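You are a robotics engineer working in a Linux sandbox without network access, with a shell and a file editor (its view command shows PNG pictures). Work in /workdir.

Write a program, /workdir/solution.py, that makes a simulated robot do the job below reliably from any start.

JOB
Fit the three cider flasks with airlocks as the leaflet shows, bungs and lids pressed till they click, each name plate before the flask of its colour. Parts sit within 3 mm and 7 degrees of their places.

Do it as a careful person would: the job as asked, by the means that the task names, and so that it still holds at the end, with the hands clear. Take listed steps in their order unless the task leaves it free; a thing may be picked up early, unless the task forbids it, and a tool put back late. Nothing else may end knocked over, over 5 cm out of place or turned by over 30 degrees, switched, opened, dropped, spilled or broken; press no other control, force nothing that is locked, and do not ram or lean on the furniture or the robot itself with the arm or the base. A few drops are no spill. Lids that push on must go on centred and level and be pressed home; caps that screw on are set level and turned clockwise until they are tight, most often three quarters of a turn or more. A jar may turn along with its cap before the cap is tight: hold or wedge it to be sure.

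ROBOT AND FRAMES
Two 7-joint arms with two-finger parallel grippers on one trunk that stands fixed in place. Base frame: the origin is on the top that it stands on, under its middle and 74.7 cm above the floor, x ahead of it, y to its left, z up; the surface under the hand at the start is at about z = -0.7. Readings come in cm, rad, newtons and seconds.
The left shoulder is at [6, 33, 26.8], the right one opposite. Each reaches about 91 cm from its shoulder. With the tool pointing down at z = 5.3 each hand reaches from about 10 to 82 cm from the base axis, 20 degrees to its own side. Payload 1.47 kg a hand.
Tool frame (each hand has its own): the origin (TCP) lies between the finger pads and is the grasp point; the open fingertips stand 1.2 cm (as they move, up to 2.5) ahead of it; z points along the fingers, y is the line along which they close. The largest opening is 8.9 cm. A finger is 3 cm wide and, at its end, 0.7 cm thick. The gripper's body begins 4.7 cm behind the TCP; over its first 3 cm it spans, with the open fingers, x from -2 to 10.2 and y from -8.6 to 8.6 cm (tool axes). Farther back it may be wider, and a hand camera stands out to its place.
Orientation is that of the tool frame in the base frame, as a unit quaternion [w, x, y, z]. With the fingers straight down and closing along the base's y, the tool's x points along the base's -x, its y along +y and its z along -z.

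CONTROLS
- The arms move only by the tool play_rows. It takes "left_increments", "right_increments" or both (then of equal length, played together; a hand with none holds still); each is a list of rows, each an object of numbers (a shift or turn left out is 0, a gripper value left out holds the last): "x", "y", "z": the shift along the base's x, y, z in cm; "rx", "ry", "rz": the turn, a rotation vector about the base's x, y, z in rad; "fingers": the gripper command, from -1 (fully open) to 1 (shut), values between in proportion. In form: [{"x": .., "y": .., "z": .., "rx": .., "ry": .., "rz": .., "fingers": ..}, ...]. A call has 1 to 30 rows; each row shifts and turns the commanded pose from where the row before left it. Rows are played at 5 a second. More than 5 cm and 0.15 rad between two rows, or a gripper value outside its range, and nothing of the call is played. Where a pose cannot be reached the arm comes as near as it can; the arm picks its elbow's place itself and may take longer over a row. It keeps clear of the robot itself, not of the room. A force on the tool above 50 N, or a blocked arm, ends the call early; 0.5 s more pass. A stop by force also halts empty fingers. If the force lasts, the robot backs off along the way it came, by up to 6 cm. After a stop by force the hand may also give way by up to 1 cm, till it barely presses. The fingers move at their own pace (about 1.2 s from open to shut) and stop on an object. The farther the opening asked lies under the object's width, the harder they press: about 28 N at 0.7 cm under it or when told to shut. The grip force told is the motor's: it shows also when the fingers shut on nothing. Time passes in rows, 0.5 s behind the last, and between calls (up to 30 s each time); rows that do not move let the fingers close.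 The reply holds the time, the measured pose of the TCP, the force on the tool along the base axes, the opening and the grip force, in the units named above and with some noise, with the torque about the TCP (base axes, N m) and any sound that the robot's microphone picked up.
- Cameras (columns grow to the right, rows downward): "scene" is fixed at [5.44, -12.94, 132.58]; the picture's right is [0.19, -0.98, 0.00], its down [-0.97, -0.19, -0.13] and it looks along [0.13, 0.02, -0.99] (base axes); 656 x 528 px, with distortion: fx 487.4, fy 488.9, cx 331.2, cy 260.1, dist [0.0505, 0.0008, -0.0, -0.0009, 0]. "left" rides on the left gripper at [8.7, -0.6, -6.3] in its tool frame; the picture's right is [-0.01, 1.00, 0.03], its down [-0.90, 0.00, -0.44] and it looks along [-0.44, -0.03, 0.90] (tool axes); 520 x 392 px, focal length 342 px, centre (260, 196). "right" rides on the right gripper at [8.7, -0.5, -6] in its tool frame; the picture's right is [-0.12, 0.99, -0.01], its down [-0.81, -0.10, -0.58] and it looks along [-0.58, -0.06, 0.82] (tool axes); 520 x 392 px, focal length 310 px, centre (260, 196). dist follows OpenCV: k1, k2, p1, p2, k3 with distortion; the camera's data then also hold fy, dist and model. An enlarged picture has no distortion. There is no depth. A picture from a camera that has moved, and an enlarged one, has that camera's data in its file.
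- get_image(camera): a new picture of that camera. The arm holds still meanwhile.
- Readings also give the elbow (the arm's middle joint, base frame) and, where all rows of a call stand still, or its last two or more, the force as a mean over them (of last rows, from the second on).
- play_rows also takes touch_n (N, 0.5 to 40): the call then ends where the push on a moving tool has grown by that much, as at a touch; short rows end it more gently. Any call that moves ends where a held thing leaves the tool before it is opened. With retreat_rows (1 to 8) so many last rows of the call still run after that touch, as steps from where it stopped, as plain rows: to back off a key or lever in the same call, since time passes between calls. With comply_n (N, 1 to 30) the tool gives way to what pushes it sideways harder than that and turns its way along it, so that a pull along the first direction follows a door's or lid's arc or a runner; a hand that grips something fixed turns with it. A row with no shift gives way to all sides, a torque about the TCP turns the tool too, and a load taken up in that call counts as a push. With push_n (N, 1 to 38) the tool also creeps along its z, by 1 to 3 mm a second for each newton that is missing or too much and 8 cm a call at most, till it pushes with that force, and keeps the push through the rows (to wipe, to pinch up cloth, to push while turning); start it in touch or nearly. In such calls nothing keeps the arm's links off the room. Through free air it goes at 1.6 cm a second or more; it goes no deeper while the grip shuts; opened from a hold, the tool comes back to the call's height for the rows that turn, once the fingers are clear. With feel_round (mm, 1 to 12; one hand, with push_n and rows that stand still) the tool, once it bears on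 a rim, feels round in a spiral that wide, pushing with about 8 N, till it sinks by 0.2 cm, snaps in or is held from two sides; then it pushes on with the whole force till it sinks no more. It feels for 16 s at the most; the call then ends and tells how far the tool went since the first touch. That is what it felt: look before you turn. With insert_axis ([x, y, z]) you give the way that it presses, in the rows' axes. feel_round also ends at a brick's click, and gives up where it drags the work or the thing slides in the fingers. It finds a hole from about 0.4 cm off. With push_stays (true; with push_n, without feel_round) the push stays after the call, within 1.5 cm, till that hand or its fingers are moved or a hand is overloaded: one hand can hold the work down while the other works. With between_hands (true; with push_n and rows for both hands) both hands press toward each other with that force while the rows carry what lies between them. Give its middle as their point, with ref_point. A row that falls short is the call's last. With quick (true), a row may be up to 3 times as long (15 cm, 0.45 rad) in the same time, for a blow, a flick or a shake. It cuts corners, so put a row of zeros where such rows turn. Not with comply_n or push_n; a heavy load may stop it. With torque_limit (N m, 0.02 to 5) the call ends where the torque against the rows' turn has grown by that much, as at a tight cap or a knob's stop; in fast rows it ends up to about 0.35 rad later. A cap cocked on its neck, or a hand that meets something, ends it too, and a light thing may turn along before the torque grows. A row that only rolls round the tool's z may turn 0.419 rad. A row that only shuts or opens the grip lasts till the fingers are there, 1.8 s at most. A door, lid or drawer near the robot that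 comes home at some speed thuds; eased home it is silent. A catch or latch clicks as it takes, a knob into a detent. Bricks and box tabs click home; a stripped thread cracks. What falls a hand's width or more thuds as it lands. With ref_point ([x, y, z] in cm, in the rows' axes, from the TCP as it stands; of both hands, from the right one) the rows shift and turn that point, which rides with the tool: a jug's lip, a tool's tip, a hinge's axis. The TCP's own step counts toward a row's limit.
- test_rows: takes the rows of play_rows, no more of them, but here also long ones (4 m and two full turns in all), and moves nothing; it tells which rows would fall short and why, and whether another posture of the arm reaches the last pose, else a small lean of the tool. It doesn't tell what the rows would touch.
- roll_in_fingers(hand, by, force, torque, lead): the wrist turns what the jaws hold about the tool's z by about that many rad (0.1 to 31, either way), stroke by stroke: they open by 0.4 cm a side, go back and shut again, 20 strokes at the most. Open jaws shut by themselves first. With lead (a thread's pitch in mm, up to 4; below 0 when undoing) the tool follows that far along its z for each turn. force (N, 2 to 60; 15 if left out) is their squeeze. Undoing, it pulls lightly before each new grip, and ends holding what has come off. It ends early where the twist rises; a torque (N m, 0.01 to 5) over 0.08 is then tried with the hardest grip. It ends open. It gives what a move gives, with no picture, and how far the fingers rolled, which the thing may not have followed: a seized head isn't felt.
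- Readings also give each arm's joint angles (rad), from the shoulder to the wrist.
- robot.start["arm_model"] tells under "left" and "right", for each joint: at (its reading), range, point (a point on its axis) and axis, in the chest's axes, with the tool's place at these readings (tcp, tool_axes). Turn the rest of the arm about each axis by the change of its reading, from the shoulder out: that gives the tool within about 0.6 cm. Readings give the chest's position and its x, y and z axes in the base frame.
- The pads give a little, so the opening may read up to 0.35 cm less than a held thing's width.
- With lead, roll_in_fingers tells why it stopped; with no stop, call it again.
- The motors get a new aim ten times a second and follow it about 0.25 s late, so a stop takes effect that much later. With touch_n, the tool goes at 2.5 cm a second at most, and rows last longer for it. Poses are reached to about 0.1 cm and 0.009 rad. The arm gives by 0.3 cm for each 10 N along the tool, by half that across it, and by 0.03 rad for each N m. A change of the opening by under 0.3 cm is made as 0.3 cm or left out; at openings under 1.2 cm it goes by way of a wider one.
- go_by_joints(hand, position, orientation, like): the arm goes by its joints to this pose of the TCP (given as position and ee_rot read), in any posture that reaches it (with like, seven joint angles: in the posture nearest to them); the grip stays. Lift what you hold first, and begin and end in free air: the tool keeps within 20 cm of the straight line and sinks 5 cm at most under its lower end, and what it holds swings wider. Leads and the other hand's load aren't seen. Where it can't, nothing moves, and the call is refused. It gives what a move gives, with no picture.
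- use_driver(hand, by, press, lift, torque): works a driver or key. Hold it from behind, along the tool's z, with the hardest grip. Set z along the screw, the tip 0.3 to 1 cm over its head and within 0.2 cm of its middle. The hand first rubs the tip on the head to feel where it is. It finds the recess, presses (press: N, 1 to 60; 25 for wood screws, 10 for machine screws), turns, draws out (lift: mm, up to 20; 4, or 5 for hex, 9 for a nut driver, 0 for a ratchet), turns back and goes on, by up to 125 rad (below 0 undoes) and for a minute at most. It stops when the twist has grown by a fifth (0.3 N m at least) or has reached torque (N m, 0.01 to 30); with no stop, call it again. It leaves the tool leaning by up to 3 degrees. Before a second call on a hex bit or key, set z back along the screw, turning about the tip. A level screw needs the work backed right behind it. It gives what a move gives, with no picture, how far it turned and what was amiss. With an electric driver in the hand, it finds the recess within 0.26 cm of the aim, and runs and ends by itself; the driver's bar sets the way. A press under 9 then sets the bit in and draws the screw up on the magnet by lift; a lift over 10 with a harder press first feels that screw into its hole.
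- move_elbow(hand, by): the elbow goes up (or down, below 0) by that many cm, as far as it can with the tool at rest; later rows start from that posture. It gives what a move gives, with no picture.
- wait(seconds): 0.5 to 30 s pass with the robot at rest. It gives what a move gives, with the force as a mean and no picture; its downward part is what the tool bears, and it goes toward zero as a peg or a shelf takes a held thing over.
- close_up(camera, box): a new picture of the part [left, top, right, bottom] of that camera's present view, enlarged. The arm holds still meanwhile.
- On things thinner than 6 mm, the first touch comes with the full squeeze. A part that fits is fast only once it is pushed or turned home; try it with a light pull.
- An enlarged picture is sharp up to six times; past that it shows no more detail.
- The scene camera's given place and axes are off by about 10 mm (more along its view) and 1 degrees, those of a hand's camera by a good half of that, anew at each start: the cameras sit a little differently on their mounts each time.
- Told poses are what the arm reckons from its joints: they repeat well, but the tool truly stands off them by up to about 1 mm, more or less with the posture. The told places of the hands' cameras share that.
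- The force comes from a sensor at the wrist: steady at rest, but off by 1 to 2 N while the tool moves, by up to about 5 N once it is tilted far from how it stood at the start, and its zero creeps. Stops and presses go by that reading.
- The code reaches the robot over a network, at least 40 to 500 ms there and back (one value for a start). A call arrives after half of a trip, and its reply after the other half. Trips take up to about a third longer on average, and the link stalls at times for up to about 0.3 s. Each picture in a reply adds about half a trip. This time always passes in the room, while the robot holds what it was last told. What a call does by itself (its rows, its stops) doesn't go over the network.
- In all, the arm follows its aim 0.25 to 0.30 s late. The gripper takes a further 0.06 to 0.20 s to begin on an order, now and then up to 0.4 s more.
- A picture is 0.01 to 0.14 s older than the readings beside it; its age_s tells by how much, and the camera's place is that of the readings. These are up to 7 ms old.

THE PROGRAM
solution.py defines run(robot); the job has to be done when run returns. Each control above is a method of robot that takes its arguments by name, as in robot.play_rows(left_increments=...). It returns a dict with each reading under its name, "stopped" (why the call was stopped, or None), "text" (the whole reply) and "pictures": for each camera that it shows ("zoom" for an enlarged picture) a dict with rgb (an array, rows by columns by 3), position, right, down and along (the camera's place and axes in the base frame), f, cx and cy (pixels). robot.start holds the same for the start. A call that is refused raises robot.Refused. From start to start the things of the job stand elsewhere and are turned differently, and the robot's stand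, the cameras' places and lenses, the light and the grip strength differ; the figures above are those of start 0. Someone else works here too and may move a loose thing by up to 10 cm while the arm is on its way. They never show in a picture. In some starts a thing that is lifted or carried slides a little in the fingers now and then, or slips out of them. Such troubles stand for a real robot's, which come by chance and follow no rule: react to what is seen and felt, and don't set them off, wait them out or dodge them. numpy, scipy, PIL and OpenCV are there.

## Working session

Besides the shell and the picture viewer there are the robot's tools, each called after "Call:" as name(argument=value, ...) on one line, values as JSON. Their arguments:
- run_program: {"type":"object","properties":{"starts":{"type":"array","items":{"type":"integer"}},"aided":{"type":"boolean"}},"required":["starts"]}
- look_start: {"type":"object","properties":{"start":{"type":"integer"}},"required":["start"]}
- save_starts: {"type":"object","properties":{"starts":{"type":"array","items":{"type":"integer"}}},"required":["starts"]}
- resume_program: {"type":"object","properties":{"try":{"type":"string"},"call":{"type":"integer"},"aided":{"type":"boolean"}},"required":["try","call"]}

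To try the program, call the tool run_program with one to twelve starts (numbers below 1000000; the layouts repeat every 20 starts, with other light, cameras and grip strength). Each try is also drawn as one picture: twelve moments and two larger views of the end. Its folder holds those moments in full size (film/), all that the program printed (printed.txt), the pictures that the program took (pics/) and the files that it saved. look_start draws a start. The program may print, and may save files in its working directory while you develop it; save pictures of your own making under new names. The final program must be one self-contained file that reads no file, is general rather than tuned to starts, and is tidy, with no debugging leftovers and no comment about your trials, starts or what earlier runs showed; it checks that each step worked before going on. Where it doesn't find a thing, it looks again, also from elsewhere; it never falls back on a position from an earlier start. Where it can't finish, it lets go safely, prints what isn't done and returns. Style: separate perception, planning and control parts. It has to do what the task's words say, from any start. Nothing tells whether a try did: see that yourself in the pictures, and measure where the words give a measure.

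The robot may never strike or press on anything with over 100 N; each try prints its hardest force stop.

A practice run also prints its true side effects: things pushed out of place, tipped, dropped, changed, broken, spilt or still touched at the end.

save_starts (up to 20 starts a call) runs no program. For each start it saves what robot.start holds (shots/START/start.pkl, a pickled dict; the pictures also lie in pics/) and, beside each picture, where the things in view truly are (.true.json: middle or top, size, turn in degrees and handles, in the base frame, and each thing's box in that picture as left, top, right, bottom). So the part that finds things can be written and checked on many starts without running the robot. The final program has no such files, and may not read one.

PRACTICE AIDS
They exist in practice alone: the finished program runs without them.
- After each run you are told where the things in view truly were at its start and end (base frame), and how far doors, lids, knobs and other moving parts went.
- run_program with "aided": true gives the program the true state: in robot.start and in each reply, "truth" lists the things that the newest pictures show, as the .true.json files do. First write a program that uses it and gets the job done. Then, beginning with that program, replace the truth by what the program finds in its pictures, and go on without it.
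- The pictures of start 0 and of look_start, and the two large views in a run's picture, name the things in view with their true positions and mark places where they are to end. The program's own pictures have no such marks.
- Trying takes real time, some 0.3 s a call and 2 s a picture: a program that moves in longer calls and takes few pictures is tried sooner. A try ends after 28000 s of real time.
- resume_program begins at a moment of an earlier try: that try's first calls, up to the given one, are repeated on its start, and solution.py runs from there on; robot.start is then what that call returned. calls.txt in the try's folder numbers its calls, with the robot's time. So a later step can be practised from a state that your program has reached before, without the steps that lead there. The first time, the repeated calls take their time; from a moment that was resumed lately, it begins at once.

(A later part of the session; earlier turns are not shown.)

```bash
cd /workdir; ls; ls dev src runs | head -150; wc -l src/*
```

```text
data
dev
pics
runs
shots
solution.py
src
start0
tmp
dev:
__pycache__
ba.py
bells.py
build.py
cc.py
centre_cases.py
centre_test.py
dims.py
drop_test.py
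dry.py
dry2.py
ed.py
find_test.py
flip_test.py
furn_test.py
gbj.py
held_test.py
ims.py
kin0.py
lay.py
lib.py
liddrop.py
lidpress.py
mock.py
mont.py
near_test.py
odd.sh
off.py
par.sh
plan_test.py
plan_test2.py
prep.py
rec.py
release.py
seated_test.py
selfdata.py
shift_test.py
show.py
t1.py
t2.py
t3.py
t4.py
t5.py
t6.py
t7.py
t8.py
tr.sh
trace_dev.py
unused.py
why.py
x_calib.py
x_dev.py
x_drop.py
x_fling.py
x_mech.py
x_self.py
x_survey.py
x_toss.py

runs:
002_start1
003_start1
003_start7
004_start39
005_start18
006_start18
007_start18
008_start33
008_start35
009_start18
010_start41
010_start42
010_start54
011_start74
012_start60
012_start61
012_start62
013_start63
013_start64
013_start65
013_start66
013_start67
013_start68
013_start69
013_start70
013_start71
014_start72
014_start73
014_start75
014_start76
014_start77
014_start78
014_start79
014_start94
015_start98
016_start100
017_start98
018_start100
019_start98
020_start98
021_start98
022_start102
023_start103
023_start115
024_start101
024_start110
024_start112
025_start104
025_start106
025_start107
026_start106
027_start107
028_start108
028_start109
028_start111
028_start113
029_start113
030_start113
031_start113
032_start113
033_start114
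033_start117
033_start118
033_start119
034_start113
035_start113
036_start113
037_start113
038_start113
039_start120
039_start122
039_start128
040_start16
041_start125
042_start121
042_start129
042_start132
042_start136

src:
00_head.py
10_models.py
15_robot.py
20_perception.py
25_finding.py
27_parts.py
28_near.py
30_planning.py
40_control.py
    98 src/00_head.py
   297 src/10_models.py
   203 src/15_robot.py
   266 src/20_perception.py
   193 src/25_finding.py
   226 src/27_parts.py
   116 src/28_near.py
   488 src/30_planning.py
   579 src/40_control.py
  2466 total
```

```bash
cd /workdir; cat src/00_head.py src/10_models.py
```

```text
"""Fits three cider flasks with their name plates and airlocks.

The file has five parts: geometry, models of the things and of the robot, perception,
planning and control. Lengths are in cm, angles in rad, forces in N, and poses are
4 x 4 matrices in the base frame unless said otherwise.
"""
import itertools
from contextlib import suppress
from dataclasses import dataclass, field, replace
from functools import cache, cached_property

import cv2
import numpy as np
from scipy.spatial.transform import Rotation

# ======================================================================================
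# Geometry
# ======================================================================================

X, Y, Z = np.eye(3)
inverse = np.linalg.inv


def length(vectors):
    return np.sqrt(np.einsum("...i,...i", vectors, vectors))


def unit(vectors):
    return vectors / np.maximum(length(vectors), 1e-9)[..., None]


def wrapped(angles):
    return (angles + np.pi) % (2 * np.pi) - np.pi


def full_circle(count):
    return np.arange(count) * 2 * np.pi / count


def level_direction(angles):
    return np.stack([np.cos(angles), np.sin(angles), np.zeros_like(angles)], axis=-1)


def shifted(offset):
    """The translation by an offset, or by each of many."""
    offset = np.asarray(offset, float)
    pose = np.tile(np.eye(4), offset.shape[:-1] + (1, 1))
    pose[..., :3, 3] = offset
    return pose


def turned(axis, angle=1.0):
    """The rotation about an axis by an angle, or by each of many."""
    vector = np.asarray(axis, float) * np.asarray(angle, float)[..., None]
    pose = np.tile(np.eye(4), vector.shape[:-1] + (1, 1))
    if vector.size:
        matrices = Rotation.from_rotvec(vector.reshape(-1, 3)).as_matrix()
        pose[..., :3, :3] = matrices.reshape(vector.shape + (3,))
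    return pose


def from_axes(axes, position):
    """The pose whose x, y and z axes are given."""
    return shifted(position) @ turned(Rotation.from_matrix(np.transpose(axes)).as_rotvec())


def carried(pose, points):
    """Points given in the frame of a pose, or of each of many, seen from outside it."""
    points = np.asarray(points, float)
    offset = pose[..., :3, 3] if points.ndim == 1 else pose[..., None, :3, 3]
    return points @ np.swapaxes(pose[..., :3, :3], -1, -2) + offset


def difference(start, goal):
    """The shift and the rotation vector that lead from one pose to another."""
    turn = Rotation.from_matrix(goal[:3, :3] @ start[:3, :3].T).as_rotvec()
    return goal[:3, 3] - start[:3, 3], turn


def nudged(pose, shift, turn):
    """A pose shifted, and turned about its own origin."""
    origin = pose[:3, 3]
    return shifted(origin + shift) @ turned(turn) @ shifted(-origin) @ pose


def at_level(pose, level):
    """A pose raised or lowered to a height."""
    return shifted((level - pose[2, 3]) * Z) @ pose


def straight_line(start, goal, stride, swing=0.1):
    """Evenly spaced poses from just after start up to goal."""
    shift, turn = difference(start, goal)
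    count = int(np.ceil(max(length(shift) / stride, length(turn) / swing, 1e-6)))
    shares = np.arange(1, count + 1)[:, None] / count
    return list(nudged(start, shares * shift, shares * turn))


# ======================================================================================
# Models: the things of the job, at their nominal size
# ======================================================================================


def line(start, end, spacing=1.0):
    """Samples of a straight edge, each a point and a tangent."""
    start, end = np.asarray(start, float), np.asarray(end, float)
    count = int(np.clip(round(length(end - start) / spacing), 1, 24))
    points = start + (np.arange(count)[:, None] + 0.5) / count * (end - start)
    return np.hstack([points, np.tile(unit(end - start), (count, 1))])


def circle(diameter, z, x=0.0, y=0.0, spacing=0.4):
    angles = full_circle(int(np.clip(round(np.pi * diameter / spacing), 8, 36)))
    points = level_direction(angles) * diameter / 2 + (x, y, z)
    return np.hstack([points, level_direction(angles + np.pi / 2)])


def rectangle(xs, ys, z, spacing=1.0):
    corners = [(xs[i], ys[j], z) for i, j in ((0, 0), (1, 0), (1, 1), (0, 1), (0, 0))]
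    return np.vstack([line(a, b, spacing) for a, b in zip(corners, corners[1:])])


def carried_edges(pose, edges):
    return np.hstack([carried(pose, edges[:, :3]), edges[:, 3:] @ pose[:3, :3].T])


def covered_aside(body, eye, edges, gaps):
    """For each gap and edge, whether the eye sees the body at that distance on both sides of the edge."""
    rays = edges[:, :3] - eye
    aside = np.multiply.outer(np.outer(gaps, (-1, 1)), unit(np.cross(edges[:, 3:], rays)))
    probes = eye + 5 * (rays + aside).reshape(-1, 3)
    return body.hides(eye, probes, 0.0).reshape(len(gaps), 2, -1).all(axis=1)


@dataclass(eq=False)
class Solid:
    """A box, or a drum along its own z; its outline is sampled if it has a spacing."""

    frame: np.ndarray
    half: np.ndarray
    is_round: bool
    spacing: float

    @cached_property
    def inward(self):
        return inverse(self.frame)

    @cached_property
    def corners(self):
        if self.is_round:
            ring = level_direction(full_circle(16))
            signs = np.vstack([ring - Z, ring + Z])
        else:
            signs = np.array(list(itertools.product((-1, 1), repeat=3)))
        return carried(self.frame, signs * self.half)

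    @cached_property
    def creases(self):
        x, y, z = self.half
        if self.is_round:
            return [circle(2 * x, level, spacing=self.spacing) for level in (-z, z)]
        faces = [rectangle((-x, x), (-y, y), level, self.spacing) for level in (-z, z)]
        return faces + [line((a, b, -z), (a, b, z), self.spacing) for a in (-x, x) for b in (-y, y)]

    def outline(self, eye):
        """The creases, and for a drum the two flanks, that bound the solid as an eye sees it."""
        edges = list(self.creases)
        if self.is_round:
            x, y, _ = carried(self.inward, eye)
            radius, _, z = self.half
            aside = np.arccos(radius / max(np.hypot(x, y), radius))
            for foot in radius * level_direction(np.arctan2(y, x) + np.array([-aside, aside])):
                edges.append(line(foot - z * Z, foot + z * Z, self.spacing))
        edges = carried_edges(self.frame, np.vstack(edges))
        return edges[~covered_aside(self, eye, edges, [0.005])[0]]

    def distance(self, points):
        local = carried(self.inward, points)
        beyond = np.abs(local) - self.half
        if self.is_round:
            beyond = beyond[:, 1:]
            beyond[:, 0] = length(local[:, :2]) - self.half[0]
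        return length(np.maximum(beyond, 0)) + np.minimum(beyond.max(axis=1), 0)

    def hides(self, eye, points, grown):
        """Whether the solid, grown by a margin, lies between an eye and each point."""
        eye = carried(self.inward, eye)
        rays = carried(self.inward, points) - eye + 1e-9
        half = self.half + grown
        first, second = (-half - eye) / rays, (half - eye) / rays
        enter, leave = np.minimum(first, second), np.maximum(first, second)
        if self.is_round:
            square = length(rays[:, :2]) ** 2
            nearest = -(rays[:, :2] @ eye[:2]) / square
            chord = nearest ** 2 - (eye[:2] @ eye[:2] - half[0] ** 2) / square
            chord = np.sign(chord) * np.sqrt(np.abs(chord))
            enter[:, 0], leave[:, 0] = nearest - chord, nearest + chord
        return np.maximum(enter.max(axis=1), 0) < np.minimum(leave.min(axis=1), 1)


def box(xs, ys, zs, spacing=0.0, frame=np.eye(4)):
    limits = np.array([xs, ys, zs], float)
    return Solid(frame @ shifted(limits.mean(axis=1)), np.ptp(limits, axis=1) / 2, False, spacing)


def drum(diameter, zs, x=0.0, y=0.0, spacing=0.0):
    half = np.array([diameter, diameter, zs[1] - zs[0]]) / 2
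    return Solid(shifted((x, y, np.mean(zs))), half, True, spacing)


def around(middle, size):
    return middle - size / 2, middle + size / 2


@dataclass(eq=False)
class Shape:
    """A union of solids with marks, which are further edges on its surface."""

    name: str
    solids: list
    marks: list = field(default_factory=list)

    @cached_property
    def corners(self):
        return np.vstack([solid.corners for solid in self.solids])

    @cached_property
    def middle(self):
        return (self.corners.min(axis=0) + self.corners.max(axis=0)) / 2

    @cached_property
    def radius(self):
        return length(self.corners - self.middle).max()

    def carried(self, frame):
        """The shape moved, or stretched, by a matrix."""
        return Shape(self.name, [replace(solid, frame=frame @ solid.frame) for solid in self.solids],
                     [carried_edges(frame, mark) for mark in self.marks])

    def hides(self, eye, points, grown):
        return np.any([solid.hides(eye, points, grown) for solid in self.solids], axis=0)

    def edges(self, eye, gap):
        """The outlines and marks that an eye sees, but for those that run less than a gap inside the silhouette."""
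        edges = np.vstack([solid.outline(eye) for solid in self.solids if solid.spacing] + self.marks)
        edges = edges[~self.hides(eye, edges[:, :3], -0.01)]
        inside, well_inside = covered_aside(self, eye, edges, [0.005, gap])
        return edges[~inside | well_inside]


@dataclass(eq=False)
class Thing:
    """A shape at a pose and a size."""

    shape: Shape
    pose: np.ndarray
    scale: float = 1.0

    @property
    def middle(self):
        return self.to_world(self.shape.middle)

    @property
    def radius(self):
        return self.shape.radius * self.scale

    @property
    def corners(self):
        return self.to_world(self.shape.corners)

    def to_world(self, points):
        return carried(self.pose, np.multiply(points, self.scale))

    def to_local(self, points):
        return (points - self.pose[:3, 3]) @ self.pose[:3, :3] / self.scale

    def distance(self, points):
        local = self.to_local(points)
        return self.scale * np.min([solid.distance(local) for solid in self.shape.solids], axis=0)

    def hides(self, eye, points, grown=0.0):
        return self.shape.hides(self.to_local(eye), self.to_local(points), grown)

    def edges(self, eye, gap=0.3):
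        edges = self.shape.edges(self.to_local(eye), gap)
        return self.to_world(edges[:, :3]), edges[:, 3:] @ self.pose[:3, :3].T


# The rack's origin is on the table under its middle; y points to its back.
FLASK_XS = (-12.5, 0.0, 12.5)
FLASK_Y = 2.85
FLASK_WIDTH = 10.2
SLOT_Y = -6.98
BOARD_TOP = 1.6
YOKE_TOP = 15.1
NECK_TOP = 17.7
LABEL_HEIGHT = 5.0

RACK = Shape(
    "rack",
    [box(around(0, 40.0), around(0, 17.5), (0, BOARD_TOP), 1.2),
     box(around(0, 40.0), around(FLASK_Y, 6.0), (14.25, YOKE_TOP), 1.0)]
    + [drum(1.3, (BOARD_TOP, 15.6), x, FLASK_Y) for x in (-19.0, 19.0)]
    + [drum(width, zs, x, FLASK_Y) for x in FLASK_XS for width, zs in (
        (FLASK_WIDTH, (BOARD_TOP, 10.0)), (9.2, (10.0, 11.5)), (7.2, (11.5, 13.0)), (4.3, (13.0, NECK_TOP)))]
    + [box(around(x, 2.3), around(y, 2.3), (0, 0.3)) for x in (-21.15, 21.15) for y in (-2.75, 4.15)],
    [rectangle(around(x, 4.9), around(SLOT_Y, 0.9), BOARD_TOP, 0.4) for x in FLASK_XS]
    + [circle(4.3, NECK_TOP, x, FLASK_Y, 1.0) for x in FLASK_XS])

BLOCK_SLOTS = (-7.8, 0.0, 7.8)
BLOCK_FLOOR = 0.6
BLOCK = Shape("slotted block", [box(around(0, 21.88), around(0, 5.2), (0, 1.62), 1.0)])
REST = Shape("airlock rest", [box(around(0, 18.87), around(0, 5.63), (0, 2.8), 1.0)],
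             [circle(1.2, 2.8, x) for x in (-6.6, 0.0, 6.6)])
LEAFLET = Shape("leaflet", [box(around(0, 43.0), (0, 0.2), (0, 31.1), 2.0, turned(X, -0.507)),
                            box(around(0, 40.0), (8.0, 19.7), (0, 13.0)),
                            box(around(0, 40.0), (14.0, 17.0), (0, 24.0))])

# The rack is screwed to a bench that stands against a wall; both have their origin under the rack's middle.
BENCH = Shape("bench", [box(around(0, 140.0), (-38.2, 49.8), (-0.1, 0), 3.0)])
WALL = Shape("wall", [box(around(0, 600), (48.8, 150), (-100, 200))])


@dataclass
class Grip:
    """A place where the fingers can hold a part."""

    width: float
    low: float  # how near to the part's foot the fingers reach
    cost: float = 0.0
    spin: float = 0.0  # from the part's y to the line along which they close
    aside: float = 0.0  # how far they stop short of its middle


@dataclass(eq=False, kw_only=True)
class Kind(Shape):
    """A kind of part. Its origin is in the middle of its foot."""

    tint: tuple  # redness, yellowness and brightness against the table, as logarithms of ratios
    tint_spread: tuple
    seat: tuple  # y and z of its place in the rack
    depth: float  # how far it goes into, or over, what takes it
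    grips: list
    squeeze: float  # how far the fingers are told to close beyond its width
    press: float  # the force with which it is pressed home
    tilts: tuple  # at which it can lie once it has fallen over, in degrees; it is laid down at the first
    is_round: bool = True
    clicks: bool = False
    let_go: float = 0.0  # how far above its place the fingers leave it

    @cached_property
    def height(self):
        """The height of its broad part."""
        return self.corners[length(self.corners[:, :2]) > 1, 2].max()


PLATES = [Kind(f"{colour} name plate",
               [box(around(0, 4.81), around(0, 0.83), (0.27, 4.6), 0.3),
                box(around(0, 4.47), around(0, 0.5), (0, 0.27), 0.3)],
               tint=tint, tint_spread=(0.17, 0.2, 0.6), seat=(SLOT_Y, 0.5), depth=1.1,
               grips=[Grip(0.8, 2.4), Grip(0.8, 2.4, 0.15, aside=1.4), Grip(4.81, 2.9, 0.2, spin=np.pi / 2)],
               squeeze=1.2, press=8, tilts=(90,), is_round=False)
          for colour, tint in (("red", (0.9, 0.17, -0.3)), ("yellow", (0.18, 0.95, 0.0)),
                               ("green", (-0.38, 0.48, -0.3)))]
NAME_HEIGHT = 2.85  # a plate bears its name on both faces
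BUNG = Kind("bung",
            [drum(4.1, (1.46, 2.9), spacing=0.35), drum(3.82, (2.9, 3.03), spacing=0.35),
             drum(2.93, (0.55, 1.46), spacing=0.35), drum(2.7, (0, 0.55), spacing=0.35)],
            [circle(1.42, 3.03), circle(1.42, 0.0), circle(3.82, 3.03, spacing=0.7)],
            tint=(0.73, 0.5, -0.2), tint_spread=(0.17, 0.2, 0.6),
            seat=(FLASK_Y, 16.26), depth=1.45, grips=[Grip(4.05, 1.85)],
            squeeze=1.5, press=40, tilts=(90, 65, 180), clicks=True)
CUP = Kind("cup",
           [drum(4.2, (2.86, 7.42), spacing=0.35), drum(0.92, (0, 2.86), spacing=0.35), drum(1.0, (7.42, 7.84))],
           [circle(3.69, 7.42), circle(0.67, 7.84)],
           tint=(0.01, 0.06, -0.3), tint_spread=(0.07, 0.09, 1.1),
           seat=(FLASK_Y, 16.66), depth=2.6, grips=[Grip(4.15, 4.3), Grip(4.15, 5.8, 0.6)],
           squeeze=0.8, press=12, tilts=(90, 164))
BELL = Kind("bell", [drum(2.485, (0, 3.39), spacing=0.25), drum(2.18, (3.39, 3.6))],
            [circle(1.9, 0.0), circle(2.18, 3.6, spacing=0.2)],
            tint=(-0.38, -0.43, -0.3), tint_spread=(0.17, 0.2, 0.6),
            seat=(FLASK_Y, 21.16), depth=3.3, grips=[Grip(2.47, 2.5), Grip(2.47, 3.15, 0.25)],
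            squeeze=0.7, press=0, tilts=(90, 180), let_go=0.7)
# A lid is let go before it meets the cup's rim: a held one jolts the cup, and the bell in it then slides aside.
LID = Kind("lid",
           [drum(4.84, (0, 1.24), spacing=0.4), drum(3.97, (1.24, 2.34), spacing=0.4), drum(3.67, (2.34, 2.49))],
           [circle(4.4, 0.0), circle(3.67, 2.49)],
           tint=(0.07, 0.08, -1.1), tint_spread=(0.09, 0.11, 0.4),
           seat=(FLASK_Y, 23.28), depth=0.8, grips=[Grip(4.3, 1.4), Grip(4.9, 0.3, 0.5)],
           squeeze=1.5, press=40, tilts=(107, 180), clicks=True, let_go=0.85)
AIRLOCK = [BUNG, CUP, BELL, LID]
KINDS = PLATES + AIRLOCK
FURNITURE = [LEAFLET, BLOCK, REST]
```

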